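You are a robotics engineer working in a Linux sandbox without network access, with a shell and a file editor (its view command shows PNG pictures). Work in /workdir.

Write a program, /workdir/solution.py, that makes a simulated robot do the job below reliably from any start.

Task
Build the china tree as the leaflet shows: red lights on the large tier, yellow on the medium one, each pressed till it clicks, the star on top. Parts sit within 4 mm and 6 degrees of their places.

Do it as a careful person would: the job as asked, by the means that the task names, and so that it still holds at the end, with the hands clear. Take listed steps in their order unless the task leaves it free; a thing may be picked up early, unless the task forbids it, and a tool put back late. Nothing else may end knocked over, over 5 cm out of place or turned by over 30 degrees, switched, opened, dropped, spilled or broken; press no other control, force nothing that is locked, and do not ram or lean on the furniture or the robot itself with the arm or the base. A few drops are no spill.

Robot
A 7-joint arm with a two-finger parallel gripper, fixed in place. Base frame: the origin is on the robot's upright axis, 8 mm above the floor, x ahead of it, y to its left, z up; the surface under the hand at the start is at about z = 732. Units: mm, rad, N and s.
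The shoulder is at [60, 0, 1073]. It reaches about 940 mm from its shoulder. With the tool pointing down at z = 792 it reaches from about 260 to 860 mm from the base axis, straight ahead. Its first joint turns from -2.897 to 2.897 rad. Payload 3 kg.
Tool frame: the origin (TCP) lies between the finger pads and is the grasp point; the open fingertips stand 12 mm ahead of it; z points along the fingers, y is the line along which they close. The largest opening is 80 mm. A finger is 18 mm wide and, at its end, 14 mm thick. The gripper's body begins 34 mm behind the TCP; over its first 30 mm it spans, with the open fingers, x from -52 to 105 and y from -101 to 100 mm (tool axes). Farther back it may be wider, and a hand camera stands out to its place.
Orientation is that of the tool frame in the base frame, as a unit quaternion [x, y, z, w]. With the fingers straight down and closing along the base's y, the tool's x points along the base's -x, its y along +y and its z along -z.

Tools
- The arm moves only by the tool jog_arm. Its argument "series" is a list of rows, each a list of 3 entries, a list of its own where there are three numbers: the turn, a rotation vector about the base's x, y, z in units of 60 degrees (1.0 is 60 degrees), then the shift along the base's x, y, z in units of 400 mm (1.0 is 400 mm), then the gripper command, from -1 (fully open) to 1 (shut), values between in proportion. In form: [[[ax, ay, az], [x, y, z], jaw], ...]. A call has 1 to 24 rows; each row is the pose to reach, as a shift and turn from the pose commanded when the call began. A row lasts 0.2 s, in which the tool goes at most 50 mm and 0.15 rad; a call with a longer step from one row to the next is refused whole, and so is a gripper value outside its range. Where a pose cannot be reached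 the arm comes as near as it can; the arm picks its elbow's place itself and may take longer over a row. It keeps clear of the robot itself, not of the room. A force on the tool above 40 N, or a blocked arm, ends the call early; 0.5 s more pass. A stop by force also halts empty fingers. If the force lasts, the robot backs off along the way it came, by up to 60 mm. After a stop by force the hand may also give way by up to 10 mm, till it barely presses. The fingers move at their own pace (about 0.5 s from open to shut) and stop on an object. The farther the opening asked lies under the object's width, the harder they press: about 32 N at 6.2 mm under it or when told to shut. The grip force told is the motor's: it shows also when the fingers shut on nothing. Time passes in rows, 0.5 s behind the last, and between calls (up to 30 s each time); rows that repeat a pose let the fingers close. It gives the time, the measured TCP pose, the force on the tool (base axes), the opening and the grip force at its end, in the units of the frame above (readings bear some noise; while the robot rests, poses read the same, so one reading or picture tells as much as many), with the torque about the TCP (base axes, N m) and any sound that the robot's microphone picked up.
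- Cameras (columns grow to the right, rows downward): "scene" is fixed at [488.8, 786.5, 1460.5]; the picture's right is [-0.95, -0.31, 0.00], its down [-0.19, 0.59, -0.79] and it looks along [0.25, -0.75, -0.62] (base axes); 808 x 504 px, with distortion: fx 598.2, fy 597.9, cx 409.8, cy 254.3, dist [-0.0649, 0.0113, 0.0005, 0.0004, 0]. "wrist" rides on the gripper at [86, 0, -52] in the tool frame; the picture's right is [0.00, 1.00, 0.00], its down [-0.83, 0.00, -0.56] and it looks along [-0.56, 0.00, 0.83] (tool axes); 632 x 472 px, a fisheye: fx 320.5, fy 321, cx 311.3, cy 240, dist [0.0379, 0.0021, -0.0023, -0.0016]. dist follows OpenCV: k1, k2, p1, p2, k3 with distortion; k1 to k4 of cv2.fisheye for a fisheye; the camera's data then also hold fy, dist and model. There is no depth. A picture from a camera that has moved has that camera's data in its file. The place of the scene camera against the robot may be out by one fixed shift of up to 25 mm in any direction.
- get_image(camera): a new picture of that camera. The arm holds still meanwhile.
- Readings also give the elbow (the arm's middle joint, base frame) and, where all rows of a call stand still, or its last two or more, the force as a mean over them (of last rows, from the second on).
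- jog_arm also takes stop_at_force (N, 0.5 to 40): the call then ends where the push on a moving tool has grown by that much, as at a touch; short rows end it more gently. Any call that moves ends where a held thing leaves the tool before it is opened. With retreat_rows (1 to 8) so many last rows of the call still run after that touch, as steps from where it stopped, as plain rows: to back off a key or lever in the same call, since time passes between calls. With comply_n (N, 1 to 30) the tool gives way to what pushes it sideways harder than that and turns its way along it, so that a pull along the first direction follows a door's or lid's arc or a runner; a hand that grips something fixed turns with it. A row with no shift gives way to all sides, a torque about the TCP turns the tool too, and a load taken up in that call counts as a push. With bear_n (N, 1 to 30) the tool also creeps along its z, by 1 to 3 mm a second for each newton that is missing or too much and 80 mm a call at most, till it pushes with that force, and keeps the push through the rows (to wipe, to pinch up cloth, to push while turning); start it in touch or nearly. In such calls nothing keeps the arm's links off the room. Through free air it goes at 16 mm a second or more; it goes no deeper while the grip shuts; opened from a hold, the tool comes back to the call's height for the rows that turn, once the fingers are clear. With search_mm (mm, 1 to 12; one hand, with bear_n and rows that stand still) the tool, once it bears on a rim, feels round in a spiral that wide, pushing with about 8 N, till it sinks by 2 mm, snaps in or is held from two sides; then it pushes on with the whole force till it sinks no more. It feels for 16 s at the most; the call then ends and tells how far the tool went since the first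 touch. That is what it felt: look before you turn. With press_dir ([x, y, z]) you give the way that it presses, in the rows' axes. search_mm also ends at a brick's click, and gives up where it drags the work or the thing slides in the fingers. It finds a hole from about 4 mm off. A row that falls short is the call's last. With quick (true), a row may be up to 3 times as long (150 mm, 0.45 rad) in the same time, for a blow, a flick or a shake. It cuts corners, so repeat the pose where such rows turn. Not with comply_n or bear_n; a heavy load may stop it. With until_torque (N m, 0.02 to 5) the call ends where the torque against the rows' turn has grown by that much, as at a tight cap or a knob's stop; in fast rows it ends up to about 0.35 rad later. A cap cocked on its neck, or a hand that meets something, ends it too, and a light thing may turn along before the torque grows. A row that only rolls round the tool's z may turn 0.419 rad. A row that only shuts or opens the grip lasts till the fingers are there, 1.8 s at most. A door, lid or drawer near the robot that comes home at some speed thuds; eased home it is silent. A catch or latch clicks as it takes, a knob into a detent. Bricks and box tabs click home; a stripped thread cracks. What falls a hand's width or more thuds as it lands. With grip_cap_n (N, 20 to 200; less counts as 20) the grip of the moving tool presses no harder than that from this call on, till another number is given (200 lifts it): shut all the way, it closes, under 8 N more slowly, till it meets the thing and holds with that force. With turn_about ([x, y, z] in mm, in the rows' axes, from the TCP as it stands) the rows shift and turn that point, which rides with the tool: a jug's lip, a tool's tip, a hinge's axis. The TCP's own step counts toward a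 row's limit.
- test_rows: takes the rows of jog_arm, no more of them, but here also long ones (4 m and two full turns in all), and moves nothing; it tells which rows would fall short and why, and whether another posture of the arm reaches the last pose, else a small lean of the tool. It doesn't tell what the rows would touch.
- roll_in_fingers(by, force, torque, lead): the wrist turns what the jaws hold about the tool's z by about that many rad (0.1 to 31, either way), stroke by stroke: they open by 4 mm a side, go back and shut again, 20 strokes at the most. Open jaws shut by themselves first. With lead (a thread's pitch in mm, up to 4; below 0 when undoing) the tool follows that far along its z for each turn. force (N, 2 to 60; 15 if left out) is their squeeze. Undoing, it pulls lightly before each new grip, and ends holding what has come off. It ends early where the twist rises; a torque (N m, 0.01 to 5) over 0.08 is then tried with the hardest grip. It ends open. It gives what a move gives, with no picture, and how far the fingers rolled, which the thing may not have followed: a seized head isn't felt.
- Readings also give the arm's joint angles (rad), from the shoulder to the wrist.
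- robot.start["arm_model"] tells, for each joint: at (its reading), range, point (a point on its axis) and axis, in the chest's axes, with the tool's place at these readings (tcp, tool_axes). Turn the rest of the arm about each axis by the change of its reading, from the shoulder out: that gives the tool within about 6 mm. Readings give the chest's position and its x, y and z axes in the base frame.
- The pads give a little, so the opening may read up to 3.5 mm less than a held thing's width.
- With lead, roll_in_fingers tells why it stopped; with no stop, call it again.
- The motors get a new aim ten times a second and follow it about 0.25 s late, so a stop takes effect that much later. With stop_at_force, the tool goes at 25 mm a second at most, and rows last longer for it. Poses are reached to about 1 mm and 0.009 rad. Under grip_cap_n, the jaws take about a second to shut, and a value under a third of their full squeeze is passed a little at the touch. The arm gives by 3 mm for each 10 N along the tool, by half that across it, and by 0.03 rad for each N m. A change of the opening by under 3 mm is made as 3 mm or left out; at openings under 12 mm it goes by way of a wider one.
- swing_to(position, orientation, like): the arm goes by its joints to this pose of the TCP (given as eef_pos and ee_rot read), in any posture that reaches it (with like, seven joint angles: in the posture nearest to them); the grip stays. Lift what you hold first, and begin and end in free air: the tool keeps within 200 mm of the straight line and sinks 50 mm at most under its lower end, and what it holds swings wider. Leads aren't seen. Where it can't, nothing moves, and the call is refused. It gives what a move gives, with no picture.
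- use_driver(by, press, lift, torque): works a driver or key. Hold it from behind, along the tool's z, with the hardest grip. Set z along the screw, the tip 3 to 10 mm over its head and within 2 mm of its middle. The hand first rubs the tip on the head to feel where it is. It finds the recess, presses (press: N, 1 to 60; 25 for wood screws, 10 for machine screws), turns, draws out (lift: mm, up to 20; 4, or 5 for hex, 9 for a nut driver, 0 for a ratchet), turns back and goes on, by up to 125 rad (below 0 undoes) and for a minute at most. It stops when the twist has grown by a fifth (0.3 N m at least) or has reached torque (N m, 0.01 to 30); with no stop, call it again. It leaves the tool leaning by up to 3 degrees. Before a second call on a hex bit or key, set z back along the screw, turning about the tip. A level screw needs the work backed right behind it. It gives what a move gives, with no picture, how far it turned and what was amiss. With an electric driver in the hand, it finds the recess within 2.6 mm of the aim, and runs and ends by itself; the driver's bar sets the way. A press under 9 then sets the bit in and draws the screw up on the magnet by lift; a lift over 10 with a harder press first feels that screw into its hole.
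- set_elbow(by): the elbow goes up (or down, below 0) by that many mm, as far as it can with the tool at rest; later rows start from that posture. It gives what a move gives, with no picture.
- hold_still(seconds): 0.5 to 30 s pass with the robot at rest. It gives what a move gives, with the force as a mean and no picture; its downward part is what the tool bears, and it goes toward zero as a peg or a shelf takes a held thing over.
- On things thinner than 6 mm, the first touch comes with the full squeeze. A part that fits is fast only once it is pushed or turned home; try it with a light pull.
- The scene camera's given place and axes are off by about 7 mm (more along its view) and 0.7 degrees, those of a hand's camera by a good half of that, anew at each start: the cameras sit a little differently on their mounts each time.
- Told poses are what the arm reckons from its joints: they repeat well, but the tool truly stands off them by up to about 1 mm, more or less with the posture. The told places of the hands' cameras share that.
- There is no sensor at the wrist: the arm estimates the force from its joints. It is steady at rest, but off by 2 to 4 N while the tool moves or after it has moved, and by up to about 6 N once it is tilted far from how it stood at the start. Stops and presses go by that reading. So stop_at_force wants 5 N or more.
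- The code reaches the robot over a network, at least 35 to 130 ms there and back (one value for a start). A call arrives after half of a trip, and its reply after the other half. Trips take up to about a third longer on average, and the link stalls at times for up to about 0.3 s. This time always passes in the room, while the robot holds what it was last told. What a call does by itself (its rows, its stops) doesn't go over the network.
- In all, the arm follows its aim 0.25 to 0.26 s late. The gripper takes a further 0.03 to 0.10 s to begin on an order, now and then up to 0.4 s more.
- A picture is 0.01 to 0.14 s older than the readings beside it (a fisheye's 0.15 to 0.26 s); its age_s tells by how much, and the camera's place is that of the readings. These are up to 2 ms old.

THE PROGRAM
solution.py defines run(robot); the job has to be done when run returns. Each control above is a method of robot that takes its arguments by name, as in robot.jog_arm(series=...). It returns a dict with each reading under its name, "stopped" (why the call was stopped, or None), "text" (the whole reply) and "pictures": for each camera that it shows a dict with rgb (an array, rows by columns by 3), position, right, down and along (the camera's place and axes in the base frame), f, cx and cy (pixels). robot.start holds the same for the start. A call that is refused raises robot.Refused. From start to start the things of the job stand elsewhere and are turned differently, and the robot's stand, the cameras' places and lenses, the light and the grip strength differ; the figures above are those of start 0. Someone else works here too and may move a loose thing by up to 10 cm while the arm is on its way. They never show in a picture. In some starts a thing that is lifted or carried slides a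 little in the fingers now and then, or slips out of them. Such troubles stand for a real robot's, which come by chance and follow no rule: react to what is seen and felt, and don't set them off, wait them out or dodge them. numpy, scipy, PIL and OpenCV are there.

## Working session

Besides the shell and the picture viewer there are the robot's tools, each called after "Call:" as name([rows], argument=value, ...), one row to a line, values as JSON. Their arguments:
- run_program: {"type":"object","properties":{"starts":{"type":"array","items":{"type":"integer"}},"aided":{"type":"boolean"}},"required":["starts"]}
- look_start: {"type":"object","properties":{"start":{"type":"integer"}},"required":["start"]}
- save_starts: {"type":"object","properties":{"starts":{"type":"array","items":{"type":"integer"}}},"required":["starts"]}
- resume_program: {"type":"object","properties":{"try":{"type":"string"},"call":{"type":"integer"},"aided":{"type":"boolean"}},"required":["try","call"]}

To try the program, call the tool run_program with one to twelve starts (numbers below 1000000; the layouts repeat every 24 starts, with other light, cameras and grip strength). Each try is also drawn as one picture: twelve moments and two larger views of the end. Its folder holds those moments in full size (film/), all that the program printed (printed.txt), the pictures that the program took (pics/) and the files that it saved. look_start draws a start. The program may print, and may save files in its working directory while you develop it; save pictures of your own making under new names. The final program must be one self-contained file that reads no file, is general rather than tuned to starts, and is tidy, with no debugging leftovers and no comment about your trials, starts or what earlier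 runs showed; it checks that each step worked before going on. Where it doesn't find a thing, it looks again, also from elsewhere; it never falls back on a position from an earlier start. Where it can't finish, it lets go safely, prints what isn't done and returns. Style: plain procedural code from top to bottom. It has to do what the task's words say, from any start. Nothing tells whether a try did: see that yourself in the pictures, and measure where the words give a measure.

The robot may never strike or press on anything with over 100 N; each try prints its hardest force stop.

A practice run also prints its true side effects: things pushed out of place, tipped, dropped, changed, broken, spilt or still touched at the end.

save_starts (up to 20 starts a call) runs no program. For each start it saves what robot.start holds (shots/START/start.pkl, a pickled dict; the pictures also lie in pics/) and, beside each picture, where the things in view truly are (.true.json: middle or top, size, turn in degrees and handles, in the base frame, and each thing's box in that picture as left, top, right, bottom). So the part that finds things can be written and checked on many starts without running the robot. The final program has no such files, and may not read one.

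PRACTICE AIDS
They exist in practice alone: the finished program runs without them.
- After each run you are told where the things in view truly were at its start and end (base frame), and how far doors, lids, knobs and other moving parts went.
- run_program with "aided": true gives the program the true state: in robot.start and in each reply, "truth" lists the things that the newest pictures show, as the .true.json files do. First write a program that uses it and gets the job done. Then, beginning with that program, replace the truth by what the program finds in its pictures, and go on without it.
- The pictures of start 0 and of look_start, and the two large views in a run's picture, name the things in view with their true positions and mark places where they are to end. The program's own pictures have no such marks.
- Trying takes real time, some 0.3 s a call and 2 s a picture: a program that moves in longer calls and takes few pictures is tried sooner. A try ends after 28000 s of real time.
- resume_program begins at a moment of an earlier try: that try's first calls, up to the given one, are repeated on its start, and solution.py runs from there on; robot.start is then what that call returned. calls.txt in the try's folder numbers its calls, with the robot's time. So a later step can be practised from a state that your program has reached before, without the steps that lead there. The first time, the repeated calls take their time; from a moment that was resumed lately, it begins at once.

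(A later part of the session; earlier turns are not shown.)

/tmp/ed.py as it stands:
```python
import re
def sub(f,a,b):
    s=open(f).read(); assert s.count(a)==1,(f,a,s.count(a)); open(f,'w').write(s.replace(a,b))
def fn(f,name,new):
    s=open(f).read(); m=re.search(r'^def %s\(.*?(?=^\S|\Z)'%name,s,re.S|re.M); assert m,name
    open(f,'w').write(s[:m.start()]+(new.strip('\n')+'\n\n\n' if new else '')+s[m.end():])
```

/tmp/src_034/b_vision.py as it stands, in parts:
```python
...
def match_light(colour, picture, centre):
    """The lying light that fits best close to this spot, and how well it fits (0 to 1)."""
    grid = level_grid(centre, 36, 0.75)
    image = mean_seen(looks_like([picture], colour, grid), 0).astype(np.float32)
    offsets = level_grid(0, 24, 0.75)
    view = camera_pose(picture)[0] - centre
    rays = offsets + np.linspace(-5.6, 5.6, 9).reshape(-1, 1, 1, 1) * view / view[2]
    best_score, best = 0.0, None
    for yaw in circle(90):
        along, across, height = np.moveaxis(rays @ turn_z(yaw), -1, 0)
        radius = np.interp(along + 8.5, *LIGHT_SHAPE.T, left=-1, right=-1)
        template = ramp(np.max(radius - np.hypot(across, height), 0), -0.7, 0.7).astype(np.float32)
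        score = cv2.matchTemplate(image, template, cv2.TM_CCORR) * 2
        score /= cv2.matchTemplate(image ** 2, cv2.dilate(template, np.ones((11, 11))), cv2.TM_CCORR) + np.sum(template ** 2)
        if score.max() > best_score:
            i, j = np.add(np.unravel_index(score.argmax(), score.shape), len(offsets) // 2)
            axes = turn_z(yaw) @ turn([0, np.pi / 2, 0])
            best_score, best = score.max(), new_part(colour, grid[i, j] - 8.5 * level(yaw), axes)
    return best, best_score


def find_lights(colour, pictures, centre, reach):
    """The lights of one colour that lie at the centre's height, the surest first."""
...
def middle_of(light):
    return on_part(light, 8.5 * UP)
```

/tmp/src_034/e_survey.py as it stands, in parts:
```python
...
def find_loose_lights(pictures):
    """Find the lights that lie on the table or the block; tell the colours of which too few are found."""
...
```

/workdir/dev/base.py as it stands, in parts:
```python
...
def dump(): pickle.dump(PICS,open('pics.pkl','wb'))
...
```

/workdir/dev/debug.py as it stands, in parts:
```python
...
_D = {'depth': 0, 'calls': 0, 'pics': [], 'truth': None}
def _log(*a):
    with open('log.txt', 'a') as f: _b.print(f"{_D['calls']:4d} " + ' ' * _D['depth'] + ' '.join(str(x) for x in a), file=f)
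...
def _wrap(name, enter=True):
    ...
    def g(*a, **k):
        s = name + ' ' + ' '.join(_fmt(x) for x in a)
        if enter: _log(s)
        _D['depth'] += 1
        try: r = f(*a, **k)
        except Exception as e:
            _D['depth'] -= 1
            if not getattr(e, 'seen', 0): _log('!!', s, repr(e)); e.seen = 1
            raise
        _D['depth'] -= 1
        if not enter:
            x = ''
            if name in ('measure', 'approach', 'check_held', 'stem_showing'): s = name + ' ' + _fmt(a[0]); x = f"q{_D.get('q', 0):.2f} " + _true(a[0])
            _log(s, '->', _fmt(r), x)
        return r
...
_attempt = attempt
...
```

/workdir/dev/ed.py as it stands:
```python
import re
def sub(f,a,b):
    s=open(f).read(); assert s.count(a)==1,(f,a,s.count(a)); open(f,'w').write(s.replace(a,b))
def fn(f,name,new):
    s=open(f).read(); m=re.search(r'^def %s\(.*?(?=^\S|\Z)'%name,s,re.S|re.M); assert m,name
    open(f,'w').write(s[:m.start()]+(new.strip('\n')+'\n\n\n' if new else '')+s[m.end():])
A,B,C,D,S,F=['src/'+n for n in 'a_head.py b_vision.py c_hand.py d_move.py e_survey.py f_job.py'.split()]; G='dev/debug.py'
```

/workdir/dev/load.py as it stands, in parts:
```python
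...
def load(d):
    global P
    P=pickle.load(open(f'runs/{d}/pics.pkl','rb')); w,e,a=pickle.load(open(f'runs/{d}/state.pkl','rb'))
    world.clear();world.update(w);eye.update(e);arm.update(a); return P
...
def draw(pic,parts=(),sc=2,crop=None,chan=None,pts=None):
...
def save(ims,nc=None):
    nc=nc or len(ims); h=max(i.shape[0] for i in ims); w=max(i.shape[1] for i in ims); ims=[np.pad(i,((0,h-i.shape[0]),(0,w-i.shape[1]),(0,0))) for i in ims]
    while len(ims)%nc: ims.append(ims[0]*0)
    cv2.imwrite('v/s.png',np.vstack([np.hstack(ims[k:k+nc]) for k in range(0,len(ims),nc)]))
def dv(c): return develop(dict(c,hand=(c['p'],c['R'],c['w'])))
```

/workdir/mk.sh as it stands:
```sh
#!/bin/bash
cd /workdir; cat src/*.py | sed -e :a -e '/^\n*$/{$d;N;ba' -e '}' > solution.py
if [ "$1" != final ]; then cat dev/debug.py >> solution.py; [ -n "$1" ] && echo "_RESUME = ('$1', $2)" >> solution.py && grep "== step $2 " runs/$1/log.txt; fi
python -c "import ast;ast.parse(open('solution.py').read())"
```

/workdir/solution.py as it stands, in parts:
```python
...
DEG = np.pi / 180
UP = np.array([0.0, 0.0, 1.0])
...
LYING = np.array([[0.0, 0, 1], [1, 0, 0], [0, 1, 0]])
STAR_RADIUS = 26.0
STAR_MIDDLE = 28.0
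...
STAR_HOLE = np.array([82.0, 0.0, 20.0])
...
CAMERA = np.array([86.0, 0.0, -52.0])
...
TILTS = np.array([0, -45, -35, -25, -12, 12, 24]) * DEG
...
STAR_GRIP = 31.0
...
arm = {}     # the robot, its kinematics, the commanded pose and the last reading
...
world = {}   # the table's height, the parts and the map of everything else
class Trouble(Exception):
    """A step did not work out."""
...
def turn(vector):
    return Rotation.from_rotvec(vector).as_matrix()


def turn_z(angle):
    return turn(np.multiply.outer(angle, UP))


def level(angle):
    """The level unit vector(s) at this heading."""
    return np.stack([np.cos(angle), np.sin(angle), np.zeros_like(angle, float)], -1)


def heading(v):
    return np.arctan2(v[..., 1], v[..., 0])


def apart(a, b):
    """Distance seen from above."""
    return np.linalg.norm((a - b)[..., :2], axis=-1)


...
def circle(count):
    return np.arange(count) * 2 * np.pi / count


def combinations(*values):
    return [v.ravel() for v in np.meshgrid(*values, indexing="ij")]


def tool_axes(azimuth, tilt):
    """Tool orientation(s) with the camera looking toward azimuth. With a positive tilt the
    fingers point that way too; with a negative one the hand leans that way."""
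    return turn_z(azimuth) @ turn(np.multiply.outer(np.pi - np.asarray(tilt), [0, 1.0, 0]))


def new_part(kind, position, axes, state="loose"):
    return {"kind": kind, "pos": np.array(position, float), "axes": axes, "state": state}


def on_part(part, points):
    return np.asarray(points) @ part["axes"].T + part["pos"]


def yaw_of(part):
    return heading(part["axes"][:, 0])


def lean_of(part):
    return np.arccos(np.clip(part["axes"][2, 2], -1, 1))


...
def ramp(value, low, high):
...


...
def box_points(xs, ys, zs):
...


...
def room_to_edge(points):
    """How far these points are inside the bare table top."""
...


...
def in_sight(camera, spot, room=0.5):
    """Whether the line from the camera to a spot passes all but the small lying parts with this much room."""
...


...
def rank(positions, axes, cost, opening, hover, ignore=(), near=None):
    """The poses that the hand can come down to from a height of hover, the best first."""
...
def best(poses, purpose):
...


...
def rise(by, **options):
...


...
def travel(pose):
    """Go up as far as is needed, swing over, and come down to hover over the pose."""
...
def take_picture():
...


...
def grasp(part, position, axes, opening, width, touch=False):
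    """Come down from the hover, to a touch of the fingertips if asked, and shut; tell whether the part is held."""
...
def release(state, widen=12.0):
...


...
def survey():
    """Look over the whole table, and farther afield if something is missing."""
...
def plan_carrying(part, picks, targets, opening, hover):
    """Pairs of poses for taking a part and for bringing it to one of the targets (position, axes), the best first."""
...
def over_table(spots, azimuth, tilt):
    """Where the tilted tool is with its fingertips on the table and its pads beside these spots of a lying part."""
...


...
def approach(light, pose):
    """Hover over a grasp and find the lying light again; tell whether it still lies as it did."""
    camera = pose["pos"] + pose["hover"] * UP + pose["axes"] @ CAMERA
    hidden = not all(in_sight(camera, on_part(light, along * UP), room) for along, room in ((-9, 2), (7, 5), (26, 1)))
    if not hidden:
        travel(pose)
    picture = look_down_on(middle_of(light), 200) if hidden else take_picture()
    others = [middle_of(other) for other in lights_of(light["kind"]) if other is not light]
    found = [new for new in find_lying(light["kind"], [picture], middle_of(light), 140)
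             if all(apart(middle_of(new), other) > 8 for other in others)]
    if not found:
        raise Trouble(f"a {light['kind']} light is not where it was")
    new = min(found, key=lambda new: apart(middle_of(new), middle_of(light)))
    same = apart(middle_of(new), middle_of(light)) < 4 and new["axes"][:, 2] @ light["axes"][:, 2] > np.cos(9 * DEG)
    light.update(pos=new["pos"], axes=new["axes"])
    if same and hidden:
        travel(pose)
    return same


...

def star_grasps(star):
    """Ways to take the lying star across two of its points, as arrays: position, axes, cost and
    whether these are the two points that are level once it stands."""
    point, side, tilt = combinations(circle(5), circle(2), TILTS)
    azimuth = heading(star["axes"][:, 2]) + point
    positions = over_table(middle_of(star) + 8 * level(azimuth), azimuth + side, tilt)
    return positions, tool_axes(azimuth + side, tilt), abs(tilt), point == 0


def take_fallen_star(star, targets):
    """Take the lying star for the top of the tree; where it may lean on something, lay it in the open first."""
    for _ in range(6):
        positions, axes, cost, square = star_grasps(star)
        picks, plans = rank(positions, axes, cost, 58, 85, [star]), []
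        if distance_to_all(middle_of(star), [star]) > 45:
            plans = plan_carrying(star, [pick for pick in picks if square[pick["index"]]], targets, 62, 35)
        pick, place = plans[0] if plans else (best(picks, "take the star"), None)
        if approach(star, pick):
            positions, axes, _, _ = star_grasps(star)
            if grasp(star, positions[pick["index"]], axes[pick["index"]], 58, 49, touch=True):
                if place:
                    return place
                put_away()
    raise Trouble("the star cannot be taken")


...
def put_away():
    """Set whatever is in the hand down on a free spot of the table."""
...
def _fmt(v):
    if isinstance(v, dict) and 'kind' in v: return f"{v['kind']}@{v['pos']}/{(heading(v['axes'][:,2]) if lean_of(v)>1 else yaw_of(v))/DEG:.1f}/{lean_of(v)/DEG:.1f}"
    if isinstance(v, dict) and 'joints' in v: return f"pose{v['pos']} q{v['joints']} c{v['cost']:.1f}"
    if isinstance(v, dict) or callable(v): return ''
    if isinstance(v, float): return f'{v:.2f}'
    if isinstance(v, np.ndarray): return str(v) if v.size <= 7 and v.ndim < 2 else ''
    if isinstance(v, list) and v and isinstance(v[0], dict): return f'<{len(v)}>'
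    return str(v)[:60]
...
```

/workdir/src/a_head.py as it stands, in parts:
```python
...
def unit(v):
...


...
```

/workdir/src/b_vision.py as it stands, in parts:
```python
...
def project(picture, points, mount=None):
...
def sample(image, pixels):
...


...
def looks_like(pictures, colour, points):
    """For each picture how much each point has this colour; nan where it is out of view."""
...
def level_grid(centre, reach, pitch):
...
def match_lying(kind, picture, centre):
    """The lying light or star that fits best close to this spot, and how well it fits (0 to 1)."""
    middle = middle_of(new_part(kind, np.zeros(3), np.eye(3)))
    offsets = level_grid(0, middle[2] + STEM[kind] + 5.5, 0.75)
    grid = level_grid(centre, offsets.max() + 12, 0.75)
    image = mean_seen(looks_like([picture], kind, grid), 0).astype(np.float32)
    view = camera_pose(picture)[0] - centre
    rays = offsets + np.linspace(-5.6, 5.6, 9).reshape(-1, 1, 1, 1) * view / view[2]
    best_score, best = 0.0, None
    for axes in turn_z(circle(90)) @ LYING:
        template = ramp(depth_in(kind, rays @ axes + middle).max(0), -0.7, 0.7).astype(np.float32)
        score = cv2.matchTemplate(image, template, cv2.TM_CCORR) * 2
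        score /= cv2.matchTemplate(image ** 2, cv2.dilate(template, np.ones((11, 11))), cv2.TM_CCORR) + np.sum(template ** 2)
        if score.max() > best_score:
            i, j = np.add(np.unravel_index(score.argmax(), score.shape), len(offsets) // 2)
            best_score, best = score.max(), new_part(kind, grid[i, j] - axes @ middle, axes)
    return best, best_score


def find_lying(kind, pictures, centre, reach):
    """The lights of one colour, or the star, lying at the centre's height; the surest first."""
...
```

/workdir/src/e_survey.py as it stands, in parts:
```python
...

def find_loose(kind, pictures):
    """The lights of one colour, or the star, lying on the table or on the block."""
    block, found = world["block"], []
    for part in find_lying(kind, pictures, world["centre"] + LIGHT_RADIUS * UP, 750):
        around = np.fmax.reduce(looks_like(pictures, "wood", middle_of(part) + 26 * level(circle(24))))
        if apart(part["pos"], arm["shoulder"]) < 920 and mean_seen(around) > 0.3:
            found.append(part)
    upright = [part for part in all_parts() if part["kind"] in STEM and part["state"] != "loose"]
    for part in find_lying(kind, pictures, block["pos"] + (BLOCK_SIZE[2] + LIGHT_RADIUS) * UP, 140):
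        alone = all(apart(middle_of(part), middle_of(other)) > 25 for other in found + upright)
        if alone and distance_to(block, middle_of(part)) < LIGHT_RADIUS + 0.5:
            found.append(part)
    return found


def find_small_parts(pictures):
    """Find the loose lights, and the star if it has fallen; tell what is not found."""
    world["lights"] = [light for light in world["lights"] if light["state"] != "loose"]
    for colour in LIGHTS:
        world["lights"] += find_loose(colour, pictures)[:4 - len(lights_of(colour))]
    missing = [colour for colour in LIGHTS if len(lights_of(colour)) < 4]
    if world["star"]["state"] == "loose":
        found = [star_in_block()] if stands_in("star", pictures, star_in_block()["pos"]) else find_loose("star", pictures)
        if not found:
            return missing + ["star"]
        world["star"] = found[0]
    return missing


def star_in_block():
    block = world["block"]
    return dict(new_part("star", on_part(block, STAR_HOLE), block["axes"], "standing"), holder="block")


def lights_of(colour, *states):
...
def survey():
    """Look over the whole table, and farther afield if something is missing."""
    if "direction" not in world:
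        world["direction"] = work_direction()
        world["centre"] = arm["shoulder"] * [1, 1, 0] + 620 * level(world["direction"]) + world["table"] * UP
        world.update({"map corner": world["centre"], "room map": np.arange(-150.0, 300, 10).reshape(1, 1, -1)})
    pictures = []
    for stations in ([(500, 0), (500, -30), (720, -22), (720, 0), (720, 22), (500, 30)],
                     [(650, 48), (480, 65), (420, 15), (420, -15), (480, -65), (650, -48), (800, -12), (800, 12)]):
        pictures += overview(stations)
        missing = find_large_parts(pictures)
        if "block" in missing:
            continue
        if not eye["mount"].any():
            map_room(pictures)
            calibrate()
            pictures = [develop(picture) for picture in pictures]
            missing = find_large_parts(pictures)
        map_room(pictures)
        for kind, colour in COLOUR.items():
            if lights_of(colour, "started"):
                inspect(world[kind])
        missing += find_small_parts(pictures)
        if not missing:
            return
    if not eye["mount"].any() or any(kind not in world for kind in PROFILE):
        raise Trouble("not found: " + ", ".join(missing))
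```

View /workdir/v/s.png

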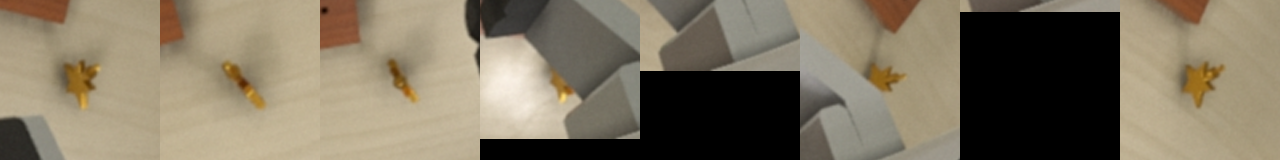

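```bash
cd /workdir && cp /tmp/src_034/b_vision.py src/ && cat > /tmp/e.py <<'E'
exec(open('dev/ed.py').read())
fn(B,'middle_of','''
def spot_star(pictures, centre, reach):
    """Roughly find the middle of a fallen star."""
    grid = level_grid(centre * [1, 1, 0] + world["table"] * UP, reach, 4)
    layers = grid + np.arange(5, 56, 10).reshape(-1, 1, 1, 1) * UP
    seen = looks_like(pictures, "star", layers)
    fill = np.nansum(seen, 0) / (np.sum(~np.isnan(seen), 0) + 0.5)
    score = ndimage.uniform_filter(fill, (1, 7, 7)) * (room_to_edge(grid) > 5) * (apart(grid, world["plinth"]["pos"]) > 85)
    return layers.reshape(-1, 3)[score.argmax()] if score.max() > 0.3 else None


def fit_fallen_star(pictures, spot):
    """Breed ever better poses of the star, till its points and its stem look golden in all the pictures."""
    corners = box_points([0], [-3, 3], [12, STAR_RADIUS - 7, STAR_RADIUS - 2]) @ turn(np.outer(circle(5), [0, 1, 0]))
    points = np.concatenate([*corners, box_points([-1.5, 1.5], [-1.5, 1.5], [-40, -34, -26])])
    gold = [ndimage.distance_transform_edt(picture["star"] > 0.5).clip(0, 2)
            - ndimage.distance_transform_edt(picture["star"] <= 0.5) for picture in pictures]
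    chance = np.random.default_rng(0)
    middles, axes = np.tile(spot, (400, 1)), Rotation.from_quat(chance.normal(size=(400, 4))).as_matrix()
    scores = np.full(400, -np.inf)
    for spread in np.geomspace(1, 0.015, 600):
        tried = middles + spread * chance.normal(0, 4, (400, 3)), turn(spread * chance.normal(0, 0.25, (400, 3))) @ axes
        placed = tried[0][:, None] + points @ tried[1].transpose(0, 2, 1)
        score = np.mean([sample(image, project(picture, placed).clip(0, np.subtract(image.shape[::-1], 1)))
                         for image, picture in zip(gold, pictures)], (0, 2))
        better = score > scores
        middles[better], axes[better], scores[better] = tried[0][better], tried[1][better], score[better]
    i = scores.argmax()
    return new_part("star", middles[i] - STAR_MIDDLE * axes[i, :, 2], axes[i]), scores[i]
''')
sub(B,"axes = turn_z(yaw) @ turn([0, np.pi / 2, 0])\n            best_score, best = score.max(), new_part(colour, grid[i, j] - 8.5 * level(yaw), axes)","best_score, best = score.max(), new_part(colour, grid[i, j] - 8.5 * level(yaw), turn_z(yaw) @ LYING)")
sub(F,"turn_z(yaw) @ turn([0, np.pi / 2, 0])","turn_z(yaw) @ LYING")
sub(F,"turn([0, np.pi / 2, 0])","LYING")
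sub(F,"find_lying(light","find_lights(light")
fn(A,'depth_in','')
old=open('/tmp/src_034/e_survey.py').read()
fn(S,'find_loose',re.search(r'^def find_loose_lights\(.*?(?=^\S)',old,re.S|re.M)[0])
fn(S,'find_small_parts','''
def find_fallen_star(pictures):
    """Roughly find the star if it has fallen; tell whether it is missing."""
    star = world["star"]
    if star["state"] == "loose":
        spot = spot_star(pictures, world["centre"], 700)
        if spot is None:
            return ["star"]
        star["pos"] = star["pos"] + spot - middle_of(star)
    return []
''')
fn(S,'star_in_block','')
sub(S,'''star_in_block()
    touch_table''','''dict(new_part("star", on_part(block, STAR_HOLE), block["axes"], "standing"), holder="block")
    touch_table''')
sub(S,"missing += find_small_parts(pictures)","missing += find_loose_lights(pictures) + find_fallen_star(pictures)")
sub(G,"find_small_parts","find_loose_lights find_fallen_star fit_fallen_star")
sub(G,"    if isinstance(v, float):","    if isinstance(v, tuple): return ' '.join(map(_fmt, v))\n    if isinstance(v, list) and v and isinstance(v[0], tuple): return ''\n    if isinstance(v, float):")
fn(F,'star_grasps','''
def measure_fallen_star(star):
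    """Look at the star from three sides, to see how it lies, leans or stands."""
    spot, pictures = middle_of(star), []
    for side in circle(3):
        azimuth, tilt, distance = combinations(side + np.array([0, -0.5, 0.5]), [0, -0.2, -0.5], [75, 120, 170])
        axes = tool_axes(azimuth, tilt)
        for pose in rank(spot - distance[:, None] * axes[:, :, 2], axes, distance / 30 - 8 * tilt + 4 * abs(azimuth - side), 80, 0):
            if in_sight(pose["pos"] + pose["axes"] @ CAMERA, spot, 5):
                travel(pose)
                pictures.append(take_picture())
                break
    spot = spot_star(pictures, spot, 120) if len(pictures) > 1 else None
    found, quality = fit_fallen_star(pictures, spot) if spot is not None else (None, 0)
    if quality < 0.5:
        raise Trouble("the star is not where it was")
    star.update(found)


def star_grasps(star):
    """Ways to take a fallen star: by its faces, or across two of its points."""
    points = star["axes"] @ turn(np.outer(circle(5), [0, 1, 0]))
    lines = np.vstack([star["axes"][:, 1], points[:, :, 0]])
    spots = middle_of(star) + np.vstack([-3 * UP, 8 * points[:, :, 2] + 3.5 * UP])
    picks = []
    for number, (line, spot) in enumerate(zip(lines, spots)):
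        side, tilt = combinations([1, -1], TILTS)
        azimuth, width = heading(line) - side * np.pi / 2, 49 if number else 7.5
        roll = turn(level(azimuth) * (side * np.arcsin(line[2]))[:, None])
        positions = spot + np.einsum("nij,nj->ni", roll, over_table(0, azimuth, tilt))
        picks += [dict(pick, width=width, square=number < 2)
                  for pick in rank(positions, roll @ tool_axes(azimuth, tilt), abs(tilt), width + 12, 70, [star])]
    return sorted(picks, key=lambda pick: pick["cost"])
''')
fn(F,'take_fallen_star','''
def take_fallen_star(star, targets):
    """Take the star for the top of the tree, after moving it into the open if need be."""
    for _ in range(4):
        measure_fallen_star(star)
        picks = star_grasps(star)
        plans = plan_carrying(star, [pick for pick in picks if pick["square"]], targets, 62, 35)
        pick, place = plans[0] if plans else (best(picks, "take the star"), None)
        travel(pick)
        if grasp(star, pick["pos"], pick["axes"], pick["width"] + 12, pick["width"]):
            if place:
                return place
            put_away()
    raise Trouble("the star cannot be taken")
''')
E
python /tmp/e.py; cat > /tmp/a.py <<'E'
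exec(open('dev/load.py').read())
load('035_start3'); ov=[dv(c) for c in P[1:7]]; t=time.time(); s=spot_star(ov,world['centre'],700); print(s,time.time()-t); f,q=fit_fallen_star(ov[:3],s); print(on_part(f,20.5*UP),lean_of(f)/DEG,q,time.time()-t)
E
python /tmp/a.py;  ./mk.sh 034_start3 5; echo "_DROP=[2,2,30,0,0,0]" >> solution.py
```

```text
[-270.16  912.1   778.5 ] 0.39849066734313965
[-118.72 1074.86  936.43] 166.48013034186067 -49.282474517822266 2.462902307510376
 568 == step 5 the star
```

Call:
resume_program(try="034_start3", call=568, aided=true)

```text
start 3: the program ran to its end; ended at 978 s after 92 calls; force stops 0; side effects: none; picture: runs/036_start3/film.png
truly, at the start (base frame, mm): china tree plinth middle [291.0, 582.0, 777.0], turned 155.0 degrees; large tree tier middle [118.0, 803.0, 772.0], turned -54.0 degrees; medium tree tier middle [545.0, 548.0, 770.0], turned -35.0 degrees; small tree tier middle [619.0, 407.0, 775.0], turned -40.0 degrees; tree star middle [520.0, 347.0, 774.0], turned -40.0 degrees; red tree light middle [371.0, 686.0, 739.0], turned 154.0 degrees; red tree light middle [345.0, 272.0, 739.0], turned 84.0 degrees; red tree light middle [728.0, 459.0, 739.0], turned -119.0 degrees; yellow tree light middle [382.0, 337.0, 739.0], turned 48.0 degrees; yellow tree light middle [460.0, 728.0, 739.0], turned -66.0 degrees; yellow tree light middle [405.0, 757.0, 739.0], turned -156.0 degrees; yellow tree light middle [706.0, 325.0, 739.0], turned 60.0 degrees; drilled teak block middle [457.0, 400.0, 743.0], turned -40.0 degrees
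truly, at the end (base frame, mm): china tree plinth middle [291.0, 582.0, 777.0], turned 155.0 degrees; large tree tier middle [291.0, 582.0, 806.0], turned -22.0 degrees; medium tree tier middle [291.0, 583.0, 862.0], turned -22.0 degrees; small tree tier middle [291.0, 584.0, 921.0], turned -21.0 degrees; tree star middle [646.0, 260.0, 752.0], turned -28.0 degrees; red tree light middle [209.0, 548.0, 800.0], turned 173.0 degrees; red tree light middle [257.0, 664.0, 800.0], turned 135.0 degrees; yellow tree light middle [314.0, 640.0, 858.0], turned 24.0 degrees; yellow tree light middle [234.0, 606.0, 859.0], turned 172.0 degrees; yellow tree light middle [268.0, 525.0, 858.0], turned -129.0 degrees
the star: the star part slipped out of the fingers
the star: the star is not where it was
the star: the star is not where it was
the star: the star is not where it was
the star: the star is not where it was
Not done: the star
```

```bash
cd /workdir && ./lg 036_start3 7 160 | head -40
```

```text
 9 ~~ in hand jog_arm tree s [36.4 11.7 46. ] -103.0 88 40.0
 10 ~~ moved jog_arm tree s [543.0, 317.0, 775.0] [103. -57. -23.] 75.0 72 tcp [522.2, 349.9, 893.1] 40.0
 11 !! fit_star Trouble('the star part slipped out of the fingers')
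 11 survey 
 31 find_loose_lights <6> -> [] 
 31 find_fallen_star <6> -> [] 
 31 fit_star 
 31 take_fallen_star star@[-262.1 908.2 760.5]/-39.8/0.2 
 34 !! take_fallen_star star@[-262.1 908.2 760.5]/-39.8/0.2 Trouble('the star is not where it was')
 34 survey 
 52 find_loose_lights <6> -> [] 
 52 find_fallen_star <6> -> [] 
 52 fit_star 
 52 take_fallen_star star@[-314.1 928.2 760.5]/-39.8/0.2 
 52 !! take_fallen_star star@[-314.1 928.2 760.5]/-39.8/0.2 Trouble('the star is not where it was')
 52 survey 
 70 find_loose_lights <6> -> [] 
 70 find_fallen_star <6> -> [] 
 70 fit_star 
 70 take_fallen_star star@[-366.1 948.2 760.5]/-39.8/0.2 
 70 !! take_fallen_star star@[-366.1 948.2 760.5]/-39.8/0.2 Trouble('the star is not where it was')
 70 survey 
 88 find_loose_lights <6> -> [] 
 88 find_fallen_star <6> -> [] 
 88 fit_star 
 88 take_fallen_star star@[-262.1 908.2 750.5]/-39.8/0.2 
 91 !! take_fallen_star star@[-262.1 908.2 750.5]/-39.8/0.2 Trouble('the star is not where it was')
 92 end 77.26607942581177 12.388948499 [-1. 0.1 8.4 -0.1 -0.1 0.1]
```

```bash
cd /workdir && cat > /tmp/a.py <<'E'
exec(open('dev/load.py').read())
load('036_start3'); ov=[dv(c) for c in P[1:7]]
s=spot_star(ov,world['centre'],700); print(s,room_to_edge(s),looks_like(ov,'star',s[None]).ravel())
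save([draw(ov[5],[],.8,pts=s[None]),draw(ov[5],[],.8,chan='star'),cv2.resize(np.dstack([world['table map'].clip(0,255).astype(np.uint8)]*3),None,fx=2,fy=2)])
E
python /tmp/a.py
```

```text
[-262.16  908.1   788.5 ] 10.0 [nan nan nan nan  1. nan]
```

View /workdir/v/s.png

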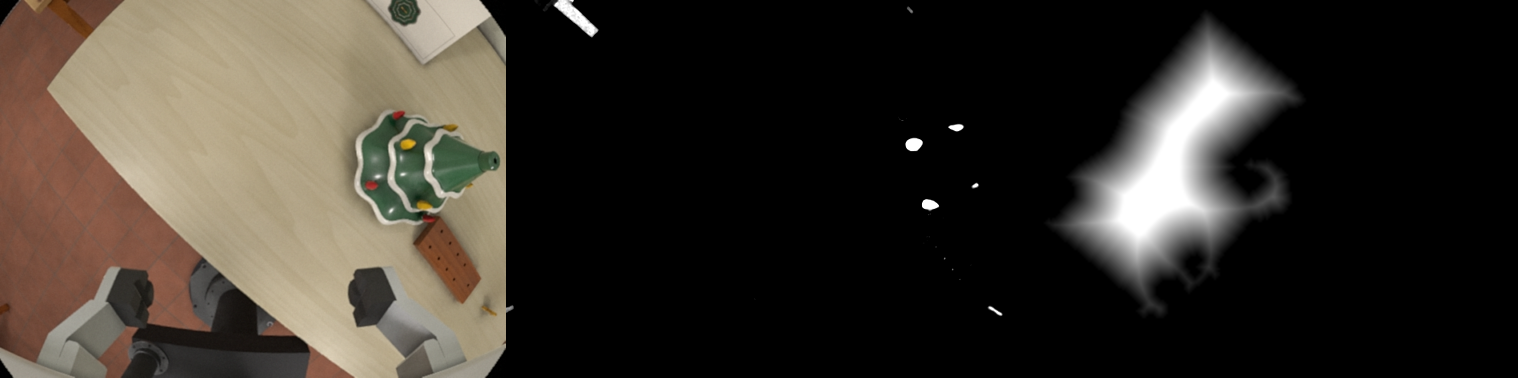

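```bash
cd /workdir && cat > /tmp/e.py <<'E'
exec(open('dev/ed.py').read())
fn(B,'spot_star','''
def spot_star(pictures, centre, reach):
    """Roughly find the middle of a fallen star."""
    grid = level_grid(centre * [1, 1, 0] + world["table"] * UP, reach, 4)
    layers = grid + np.arange(5, 46, 10).reshape(-1, 1, 1, 1) * UP
    seen = looks_like(pictures, "star", layers)
    score = ndimage.uniform_filter(np.nansum(seen, 0) / (np.sum(~np.isnan(seen), 0) + 1), (1, 5, 5))
    score *= ramp(room_to_edge(grid), 10, 50) * (apart(grid, arm["shoulder"]) < 900) * (apart(grid, world["plinth"]["pos"]) > 85)
    return layers.reshape(-1, 3)[score.argmax()] if score.max() > 0.3 else None
''')
E
python /tmp/e.py; cat > /tmp/a.py <<'E'
exec(open('dev/load.py').read())
for r in ('035_start3','036_start3'):
  load(r); ov=[dv(c) for c in P[1:7]]; t=time.time(); s=spot_star(ov,world['centre'],700); print(s,time.time()-t); f,q=fit_fallen_star(ov[:3],s); print(on_part(f,20.5*UP),lean_of(f)/DEG,q,time.time()-t)
E
python /tmp/a.py;  ./mk.sh 034_start3 5; echo "_DROP=[2,2,30,0,0,0]" >> solution.py
```

```text
[513.84 248.1  758.5 ] 0.33560705184936523
[514.32 244.41 758.12] 145.86837410146526 0.8616006970405579 2.4129014015197754
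[649.84 260.1  758.5 ] 0.3336052894592285
[646.42 260.31 751.66] 55.668467172591726 0.8332282304763794 2.450327157974243
 568 == step 5 the star
```

Call:
resume_program(try="034_start3", call=568, aided=true)

```text
start 3: the program ran to its end; ended at 949 s after 58 calls; force stops 0; side effects: none; picture: runs/037_start3/film.png
truly, at the start (base frame, mm): china tree plinth middle [291.0, 582.0, 777.0], turned 155.0 degrees; large tree tier middle [118.0, 803.0, 772.0], turned -54.0 degrees; medium tree tier middle [545.0, 548.0, 770.0], turned -35.0 degrees; small tree tier middle [619.0, 407.0, 775.0], turned -40.0 degrees; tree star middle [520.0, 347.0, 774.0], turned -40.0 degrees; red tree light middle [371.0, 686.0, 739.0], turned 154.0 degrees; red tree light middle [345.0, 272.0, 739.0], turned 84.0 degrees; red tree light middle [728.0, 459.0, 739.0], turned -119.0 degrees; yellow tree light middle [382.0, 337.0, 739.0], turned 48.0 degrees; yellow tree light middle [460.0, 728.0, 739.0], turned -66.0 degrees; yellow tree light middle [405.0, 757.0, 739.0], turned -156.0 degrees; yellow tree light middle [706.0, 325.0, 739.0], turned 60.0 degrees; drilled teak block middle [457.0, 400.0, 743.0], turned -40.0 degrees
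truly, at the end (base frame, mm): china tree plinth middle [291.0, 582.0, 777.0], turned 155.0 degrees; large tree tier middle [291.0, 582.0, 806.0], turned -22.0 degrees; medium tree tier middle [291.0, 583.0, 862.0], turned -22.0 degrees; small tree tier middle [292.0, 583.0, 921.0], turned -21.0 degrees; tree star middle [292.0, 584.0, 984.0], turned -109.0 degrees; red tree light middle [373.0, 617.0, 800.0], turned 62.0 degrees; red tree light middle [326.0, 500.0, 800.0], turned -83.0 degrees; red tree light middle [209.0, 548.0, 800.0], turned 173.0 degrees; red tree light middle [257.0, 664.0, 800.0], turned 135.0 degrees; yellow tree light middle [314.0, 640.0, 858.0], turned 24.0 degrees; yellow tree light middle [234.0, 606.0, 859.0], turned 172.0 degrees; yellow tree light middle [268.0, 525.0, 858.0], turned -129.0 degrees; yellow tree light middle [349.0, 559.0, 858.0], turned 43.0 degrees; drilled teak block middle [458.0, 400.0, 743.0], turned -40.0 degrees
the star: the star part slipped out of the fingers
The tree is built.
```

```bash
cd /workdir && ./lg 037_start3 7 160 | head -30
```

```text
 9 ~~ in hand jog_arm tree s [27.7 64.2 73.1] 0.0 104 40.0
 10 ~~ moved jog_arm tree s [502.0, 283.0, 749.0] [ -8. 1. -11.] 18.0 92 tcp [522.3, 350.4, 892.8] 40.0
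 11 !! fit_star Trouble('the star part slipped out of the fingers')
 11 survey 
 31 find_loose_lights <6> -> [] 
 31 find_fallen_star <6> -> [] 
 31 fit_star 
 31 take_fallen_star star@[497.9 280.1 710.5]/-39.7/0.1 
 40 fit_fallen_star <3> [497.8 276.1 738.5] -> star@[488.1 303.4 739.2]/-71.8/92.2 1.64 
 43 feel_down 747.45 0 -> 1.45 
 44 grasp star@[488.1 303.4 739.2]/-71.8/92.2 [499.7 269.3 747.5] 61 49 -> True 
 49 * None stopped in row 13: the force o [302.4, 580.0, 998.4] [-0.5, -0.9, 0.7] 48.0 tre984/0
 49 feel_down 997.95 12 12 2.00 -> 0.45 
 49 peck [302.6 580.5 997.9] 13.00 -> None 
 58 end 68.36290788650513 6.322898769 [-1. 0.1 8.4 -0.1 -0.1 0.1]
```

```bash
cd /workdir && cat >> dev/debug.py <<'E'
_LOOP = 0
_attempt2 = attempt
def attempt(name, *a):
    ok = _attempt2(name, *a); rng = np.random.default_rng(_LOOP)
    for k in range(_LOOP if name == 'the star' else 0):
        if not ok: break
        star = world['star']; _log('RESULT', [(t['centre'], t['yaw'], t['tilt']) for t in _D['truth'] if 'star' in t['name'] or 'small' in t['name']])
        az, ti = combinations(yaw_of(star) + circle(2), [0, -.17, -.35])
        pick = rank(world['small']['pos'] + (84 + STAR_GRIP) * UP, tool_axes(az, ti), 0, 18, 40, [star])[0]
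        travel(pick); assert grasp(star, pick['pos'], pick['axes'], 20, 7.5); rise(18, pace=4)
        travel(rank(on_part(world['block'], STAR_HOLE) + rng.normal(0, 3, 3) + rng.uniform(50, 75) * UP, turn_z(circle(7)) @ arm['axes'], rng.uniform(0, 3, 7), 20, 0)[0])
        release('loose', 30); rise(60); arm['robot'].hold_still(seconds=3); survey()
        ok = _attempt(name, *a)
    return ok
E
sed -i "s/            if name in ('measure', 'approach'/            if name == 'fit_fallen_star': x = _true(r[0])\n&/" dev/debug.py; ./mk.sh 034_start8 5; echo "_LOOP=7" >> solution.py
```

```text
 560 == step 5 the star
```

Call:
resume_program(try="034_start8", call=560, aided=true)

```text
start 8: the program ran to its end; ended at 1521 s after 417 calls; force stops 1, the hardest at 40 N; side effects: none; picture: runs/038_start8/film.png
truly, at the start (base frame, mm): china tree plinth middle [482.0, 673.0, 780.0], turned 37.0 degrees; large tree tier middle [179.0, 794.0, 776.0], turned 143.0 degrees; medium tree tier middle [625.0, 558.0, 774.0], turned -38.0 degrees; small tree tier middle [777.0, 473.0, 779.0], turned 129.0 degrees; tree star middle [615.0, 374.0, 777.0], turned -38.0 degrees; red tree light middle [330.0, 632.0, 743.0], turned 106.0 degrees; red tree light middle [300.0, 471.0, 743.0], turned 174.0 degrees; red tree light middle [237.0, 557.0, 743.0], turned 25.0 degrees; red tree light middle [353.0, 548.0, 743.0], turned 144.0 degrees; yellow tree light middle [385.0, 491.0, 743.0], turned 19.0 degrees; yellow tree light middle [425.0, 242.0, 743.0], turned -61.0 degrees; yellow tree light middle [529.0, 317.0, 743.0], turned 137.0 degrees; yellow tree light middle [354.0, 400.0, 743.0], turned -100.0 degrees
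truly, at the end (base frame, mm): china tree plinth middle [461.0, 637.0, 780.0], turned 37.0 degrees; large tree tier middle [462.0, 638.0, 810.0], turned 148.0 degrees; medium tree tier middle [463.0, 638.0, 866.0], turned -32.0 degrees; small tree tier middle [463.0, 638.0, 925.0], turned 148.0 degrees; tree star middle [463.0, 638.0, 987.0], turned -31.0 degrees; red tree light middle [442.0, 725.0, 804.0], turned 157.0 degrees; red tree light middle [375.0, 618.0, 804.0], turned 177.0 degrees; red tree light middle [481.0, 551.0, 804.0], turned -107.0 degrees; red tree light middle [548.0, 658.0, 804.0], turned 42.0 degrees; yellow tree light middle [410.0, 671.0, 862.0], turned 154.0 degrees; yellow tree light middle [496.0, 690.0, 862.0], turned 103.0 degrees; yellow tree light middle [515.0, 605.0, 862.0], turned -16.0 degrees; yellow tree light middle [430.0, 585.0, 862.0], turned -47.0 degrees; drilled teak block middle [551.0, 424.0, 747.0], turned -38.0 degrees
the star: the star is not where it was
The tree is built.
```

```bash
cd /workdir && grep -e RESULT -e '!!' -e fit_fallen -e Error -e peck -e 'False' runs/038_start8/log.txt | sed 's/  */ /g' | cut -c1-170
```

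```text
 13 peck [463.4 637.8 997.6] 13.00 -> None 
 19 RESULT [([463.0, 638.0, 925.0], 148.0, 0), ([464.0, 637.0, 987.0], -32.0, 0)]
 58 fit_fallen_star <3> [621.2 372.6 781.9] -> star@[615.7 374.6 757. ]/157.5/1.0 1.63 true[-0.7 -0.2 -0.5] y-23.0 t0
 66 peck [463.3 637.4 999.4] 13.00 -> None 
 72 RESULT [([463.0, 638.0, 925.0], 147.0, 0), ([463.0, 638.0, 987.0], 58.0, 0)]
 111 fit_fallen_star <3> [617.2 372.6 771.9] -> star@[615.3 373.3 756.9]/-173.1/0.9 1.66 true[-0.4 0.4 -0.4] y7.0 t0
 119 peck [463.3 637.4 999.3] 13.00 -> None 
 125 RESULT [([463.0, 638.0, 925.0], 148.0, 0), ([463.0, 638.0, 987.0], 58.0, 0)]
 164 fit_fallen_star <3> [717.2 320.6 741.9] -> star@[706.2 345.4 742.4]/-59.6/92.3 1.69 true[-0.6 0.2 0.4] y-149.0 t92
 172 peck [ 452.6 644.6 1003.6] 13.00 -> None 
 180 RESULT [([464.0, 638.0, 925.0], 148.0, 0), ([463.0, 638.0, 987.0], -121.0, 0)]
 220 fit_fallen_star <3> [617.2 372.6 781.9] -> star@[617.1 374.2 756.5]/138.7/1.7 1.69 true[-1.5 -0.1 0. ] y-41.0 t0
 228 peck [ 463.5 637.8 1013.5] 13.00 -> None 
 234 RESULT [([462.0, 637.0, 925.0], 148.0, 0), ([462.0, 638.0, 987.0], -32.0, 0)]
 273 fit_fallen_star <3> [589.2 280.6 741.9] -> star@[600.9 308.5 742.3]/-112.2/91.7 1.71 true[-0.2 0.5 0.3] y158.0 t92
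 281 peck [ 457. 627.5 1004. ] 13.00 -> None 
 287 RESULT [([462.0, 638.0, 925.0], 148.0, 0), ([462.0, 638.0, 987.0], -33.0, 0)]
 326 fit_fallen_star <3> [669.2 352.6 751.9] -> star@[645. 359.1 758.2]/-19.4/109.7 1.74 true[-0.3 0.3 -0.3] y-108.0 t109
 335 peck [454.4 643.5 999.2] 13.00 -> None 
 343 RESULT [([463.0, 638.0, 925.0], 148.0, 0), ([463.0, 638.0, 987.0], -122.0, 0)]
 374 !! take_fallen_star star@[513.2 704.7 733.9]/83.1/0.2 Trouble('the star is not where it was')
 401 fit_fallen_star <3> [645.2 224.6 741.9] -> star@[662.8 205.5 742.3]/132.1/91.7 1.71 true[-0.1 0.3 0.3] y42.0 t92
 410 peck [ 456.8 627.1 1004.6] 13.00 -> None 
```

```bash
cd /workdir && cat > /tmp/e.py <<'E'
exec(open('dev/ed.py').read())
fn(B,'spot_star','''
def spot_star(pictures, centre, reach):
    """Roughly find the middle of a fallen star: a golden spot that is not in line with a yellow light."""
    grid = level_grid(centre * [1, 1, 0] + world["table"] * UP, reach, 4)
    layers = grid + np.arange(5, 46, 10).reshape(-1, 1, 1, 1) * UP
    seen = looks_like(pictures, "star", layers)
    for values, picture in zip(seen, pictures):
        rays = unit(layers - picture["position"])
        for light in lights_of("yellow"):
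            values[np.linalg.norm(np.cross(rays, middle_of(light) - picture["position"]), axis=-1) < 24] = np.nan
    score = ndimage.uniform_filter(np.nansum(seen, 0) / (np.sum(~np.isnan(seen), 0) + 1), (1, 5, 5))
    score *= ramp(room_to_edge(grid), 10, 50) * (apart(grid, arm["shoulder"]) < 900)
    return layers.reshape(-1, 3)[score.argmax()] if score.max() > 0.3 else None
''')
import pickle,zlib
s=pickle.load(open('runs/034_start21/states.pkl','rb')); s[3]=zlib.compress(open('runs/034_start21/state.pkl','rb').read()); pickle.dump(s,open('runs/034_start21/states.pkl','wb'))
E
python /tmp/e.py; cat > /tmp/a.py <<'E'
exec(open('dev/load.py').read())
load('038_start8'); ov=[dv(c) for c in P if 355<int(c['tag'][1:])<=374]; t=time.time(); print(len(ov),spot_star(ov,world['centre'],700),time.time()-t)
E
python /tmp/a.py; ./mk.sh 034_start21 3; tail -1 runs/034_start21/calls.txt | cut -c1-100
```

```text
6 [645.16 228.63 741.9 ] 0.8590407371520996
 354 == step 3 the medium tier with the yellow lights
544 799.6 s jog_arm
```

Call:
resume_program(try="034_start21", call=501, aided=true)

```text
start 21: the program ran to its end; ended at 1196 s after 324 calls; force stops 0; side effects: none; picture: runs/039_start21/film.png
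truly, at the start (base frame, mm): china tree plinth middle [363.0, 597.0, 791.0], turned -38.0 degrees; large tree tier middle [181.0, 786.0, 786.0], turned 21.0 degrees; medium tree tier middle [565.0, 544.0, 784.0], turned -39.0 degrees; small tree tier middle [775.0, 510.0, 789.0], turned 157.0 degrees; tree star middle [557.0, 333.0, 787.0], turned -44.0 degrees; red tree light middle [713.0, 278.0, 753.0], turned 111.0 degrees; red tree light middle [313.0, 320.0, 753.0], turned -162.0 degrees; red tree light middle [403.0, 719.0, 753.0], turned -75.0 degrees; red tree light middle [318.0, 461.0, 753.0], turned -30.0 degrees; yellow tree light middle [433.0, 221.0, 753.0], turned 116.0 degrees; yellow tree light middle [271.0, 414.0, 753.0], turned 16.0 degrees; yellow tree light middle [443.0, 308.0, 753.0], turned -160.0 degrees; yellow tree light middle [219.0, 520.0, 753.0], turned -168.0 degrees; drilled teak block middle [498.0, 390.0, 757.0], turned -44.0 degrees
truly, at the end (base frame, mm): china tree plinth middle [363.0, 597.0, 791.0], turned -38.0 degrees; large tree tier middle [624.0, 269.0, 818.0], turned -119.0 degrees; medium tree tier middle [105.0, 501.0, 784.0], turned -5.0 degrees; small tree tier middle [775.0, 510.0, 789.0], turned 157.0 degrees; tree star middle [551.0, 339.0, 788.0], turned -57.0 degrees; red tree light middle [706.0, 300.0, 800.0], turned -12.0 degrees; red tree light middle [315.0, 332.0, 753.0], turned 103.0 degrees; red tree light middle [599.0, 351.0, 842.0], turned 118.0 degrees; red tree light middle [666.0, 110.0, 753.0], turned 26.0 degrees; yellow tree light middle [43.0, 507.0, 784.0], turned -96.0 degrees; yellow tree light middle [167.0, 496.0, 781.0], turned -19.0 degrees; yellow tree light middle [100.0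, 440.0, 782.0], turned -171.0 degrees
the medium tier with the yellow lights: the large part slipped out of the fingers
the medium tier with the yellow lights: the hand was held up (None)
the medium tier with the yellow lights: a yellow light is missing
the medium tier with the yellow lights: a yellow light is missing
the medium tier with the yellow lights: a yellow light is missing
the medium tier with the yellow lights: a yellow light is missing
Not done: the medium tier with the yellow lights, the small tier, the star
```

```bash
cd /workdir && ./lg 039_start21 0 110 'red tr' | head -50
```

```text
 0 == step 3 the medium tier with the yellow lights
 0 take_lying yellow@[312.2 503.9 753.8]/148.0/90.0
 0 move_aside yellow@[312.2 503.9 753.8]/148.0/90.0
 0 bring_to_hand large@[363. 598.2 780.8]/17.8/0.2
 3 measure large@[363.3 598. 781.2]/19.1/0.3 -> 1.45 q0.86 true[ 0.5 -0. -0.2] y-25.0 t0
 5 feel_down 854.25 0 -> -0.05 
 6 grasp large@[363.3 598. 781.2]/19.1/0.3 [363.2 598.2 854.2] 73 53 -> True 
 11 ~~ moved jog_arm yellow [618.0, 205.0, 753.0] [-3. 5. 2.] -18.0 71 tcp [655.9, 105.9, 823.8] 53.8
 12 feel_down 820.65 4 9 -> 3.05 
 18 approach yellow@[313. 504.7 753.8]/148.0/90.0 -> True q0.86 true[ 1.2 -0.2 -0.8] y58.0 t90
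 20 feel_down 761.50 3 -> -0.20 
 22 grasp yellow@[313. 504.7 753.8]/148.0/90.0 [306.4 508.5 761.5] 24 12.40 -> True 
 22 lay_down yellow@[313. 504.5 753.6]/148.0/90.0
 27 feel_down 762.40 3 -> -0.20 
 34 approach yellow@[454.4 171.1 753.8]/112.0/90.0 -> False q0.86 true[-0.2 0. -0.8] y-159.0 t90
 37 approach yellow@[454.4 171.1 753.8]/112.0/90.0 -> True q0.86 true[-0.2 0. -0.8] y-159.0 t90
 39 feel_down 762.39 3 -> -0.39 
 41 grasp yellow@[454.4 171.1 753.8]/112.0/90.0 [449.5 183.1 762.4] 22 12.40 -> True 
 41 start_in_socket yellow@[454.6 171.2 753.4]/112.0/90.0 medium@[105. 501.3 746.6]/87.4/0.5
 45 measure medium@[104.4 505.9 746.6]/85.4/0.5 -> 5.76 q0.86 true[ 0.3 -0.2 0.4] y-4.0 t0
 48 measure medium@[104. 505.9 746.6]/85.5/0.5 -> 0.43 q0.86 true[ 0.7 -0.1 0.4] y-4.0 t0
 48 check_held yellow@[165.3 500.9 871.2]/-94.9/0.1 -> None q0.86 true[ 0.7 0.1 -0.7] y-21.0 t1
 50 feel_down 794.23 0 -> 0.67 
 56 * None [175.8, 499.9, 788.9] [-3.9, 0.6, 13.1] 10.9 med784/0 yel784/1
 57 * snap [175.9, 498.2, 786.1] [0.0, 1.0, 6.3] 10.9 med784/0 yel781/1
 59 push -0.1/5 0.2/5 1.8/6 2.5/7 3.2/10 3.8/13 6.6/6 6.6/1 
 60 stem_showing yellow@[166.2 498.4 773.5]/-94.7/0.1 -> 2.00 q0.86 true[-0.2 0.6 -1. ] y-20.0 t1
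 62 is_seated large -> False 
 62 seat_tier large@[655. 105.9 747.6]/-79.9/0.0
 66 measure plinth@[362.8 597.3 747.6]/0.0/0.0 -> 0.31 q1.00 true[ 0.2 -0.3 -0.1] y-38.0 t0
 69 measure large@[654.9 108.4 750.5]/-79.2/2.1 -> 3.06 q0.94 true[ 0.3 -0.2 -0.5] y-124.0 t2
 71 feel_down 823.51 0 -> 0.19 
 72 ~~ moved jog_arm yellow [615.0, 211.0, 755.0] [ 5. 10. -2.] -46.0 90 tcp [654.7, 108.6, 823.1] 53.5
 72 grasp large@[654.9 108.4 750.5]/-79.2/2.1 [654.9 108.4 823.5] 73 53 -> True 
 74 * thud the held thing left the tool; [549.8, 419.0, 920.4] [-0.2, 13.1, 3.3] 0.0
 74 survey 
 75 survey 
 94 inspect medium@[104. 505.9 746.6]/85.5/0.5
 97 measure medium@[105.1 504.9 746.6]/83.8/0.3 -> 2.36 q0.88 true[-0.3 0.1 0.4] y-6.0 t0
 97 find_loose_lights <6> -> ['yellow'] 
 97 find_fallen_star <6> -> [] 
```

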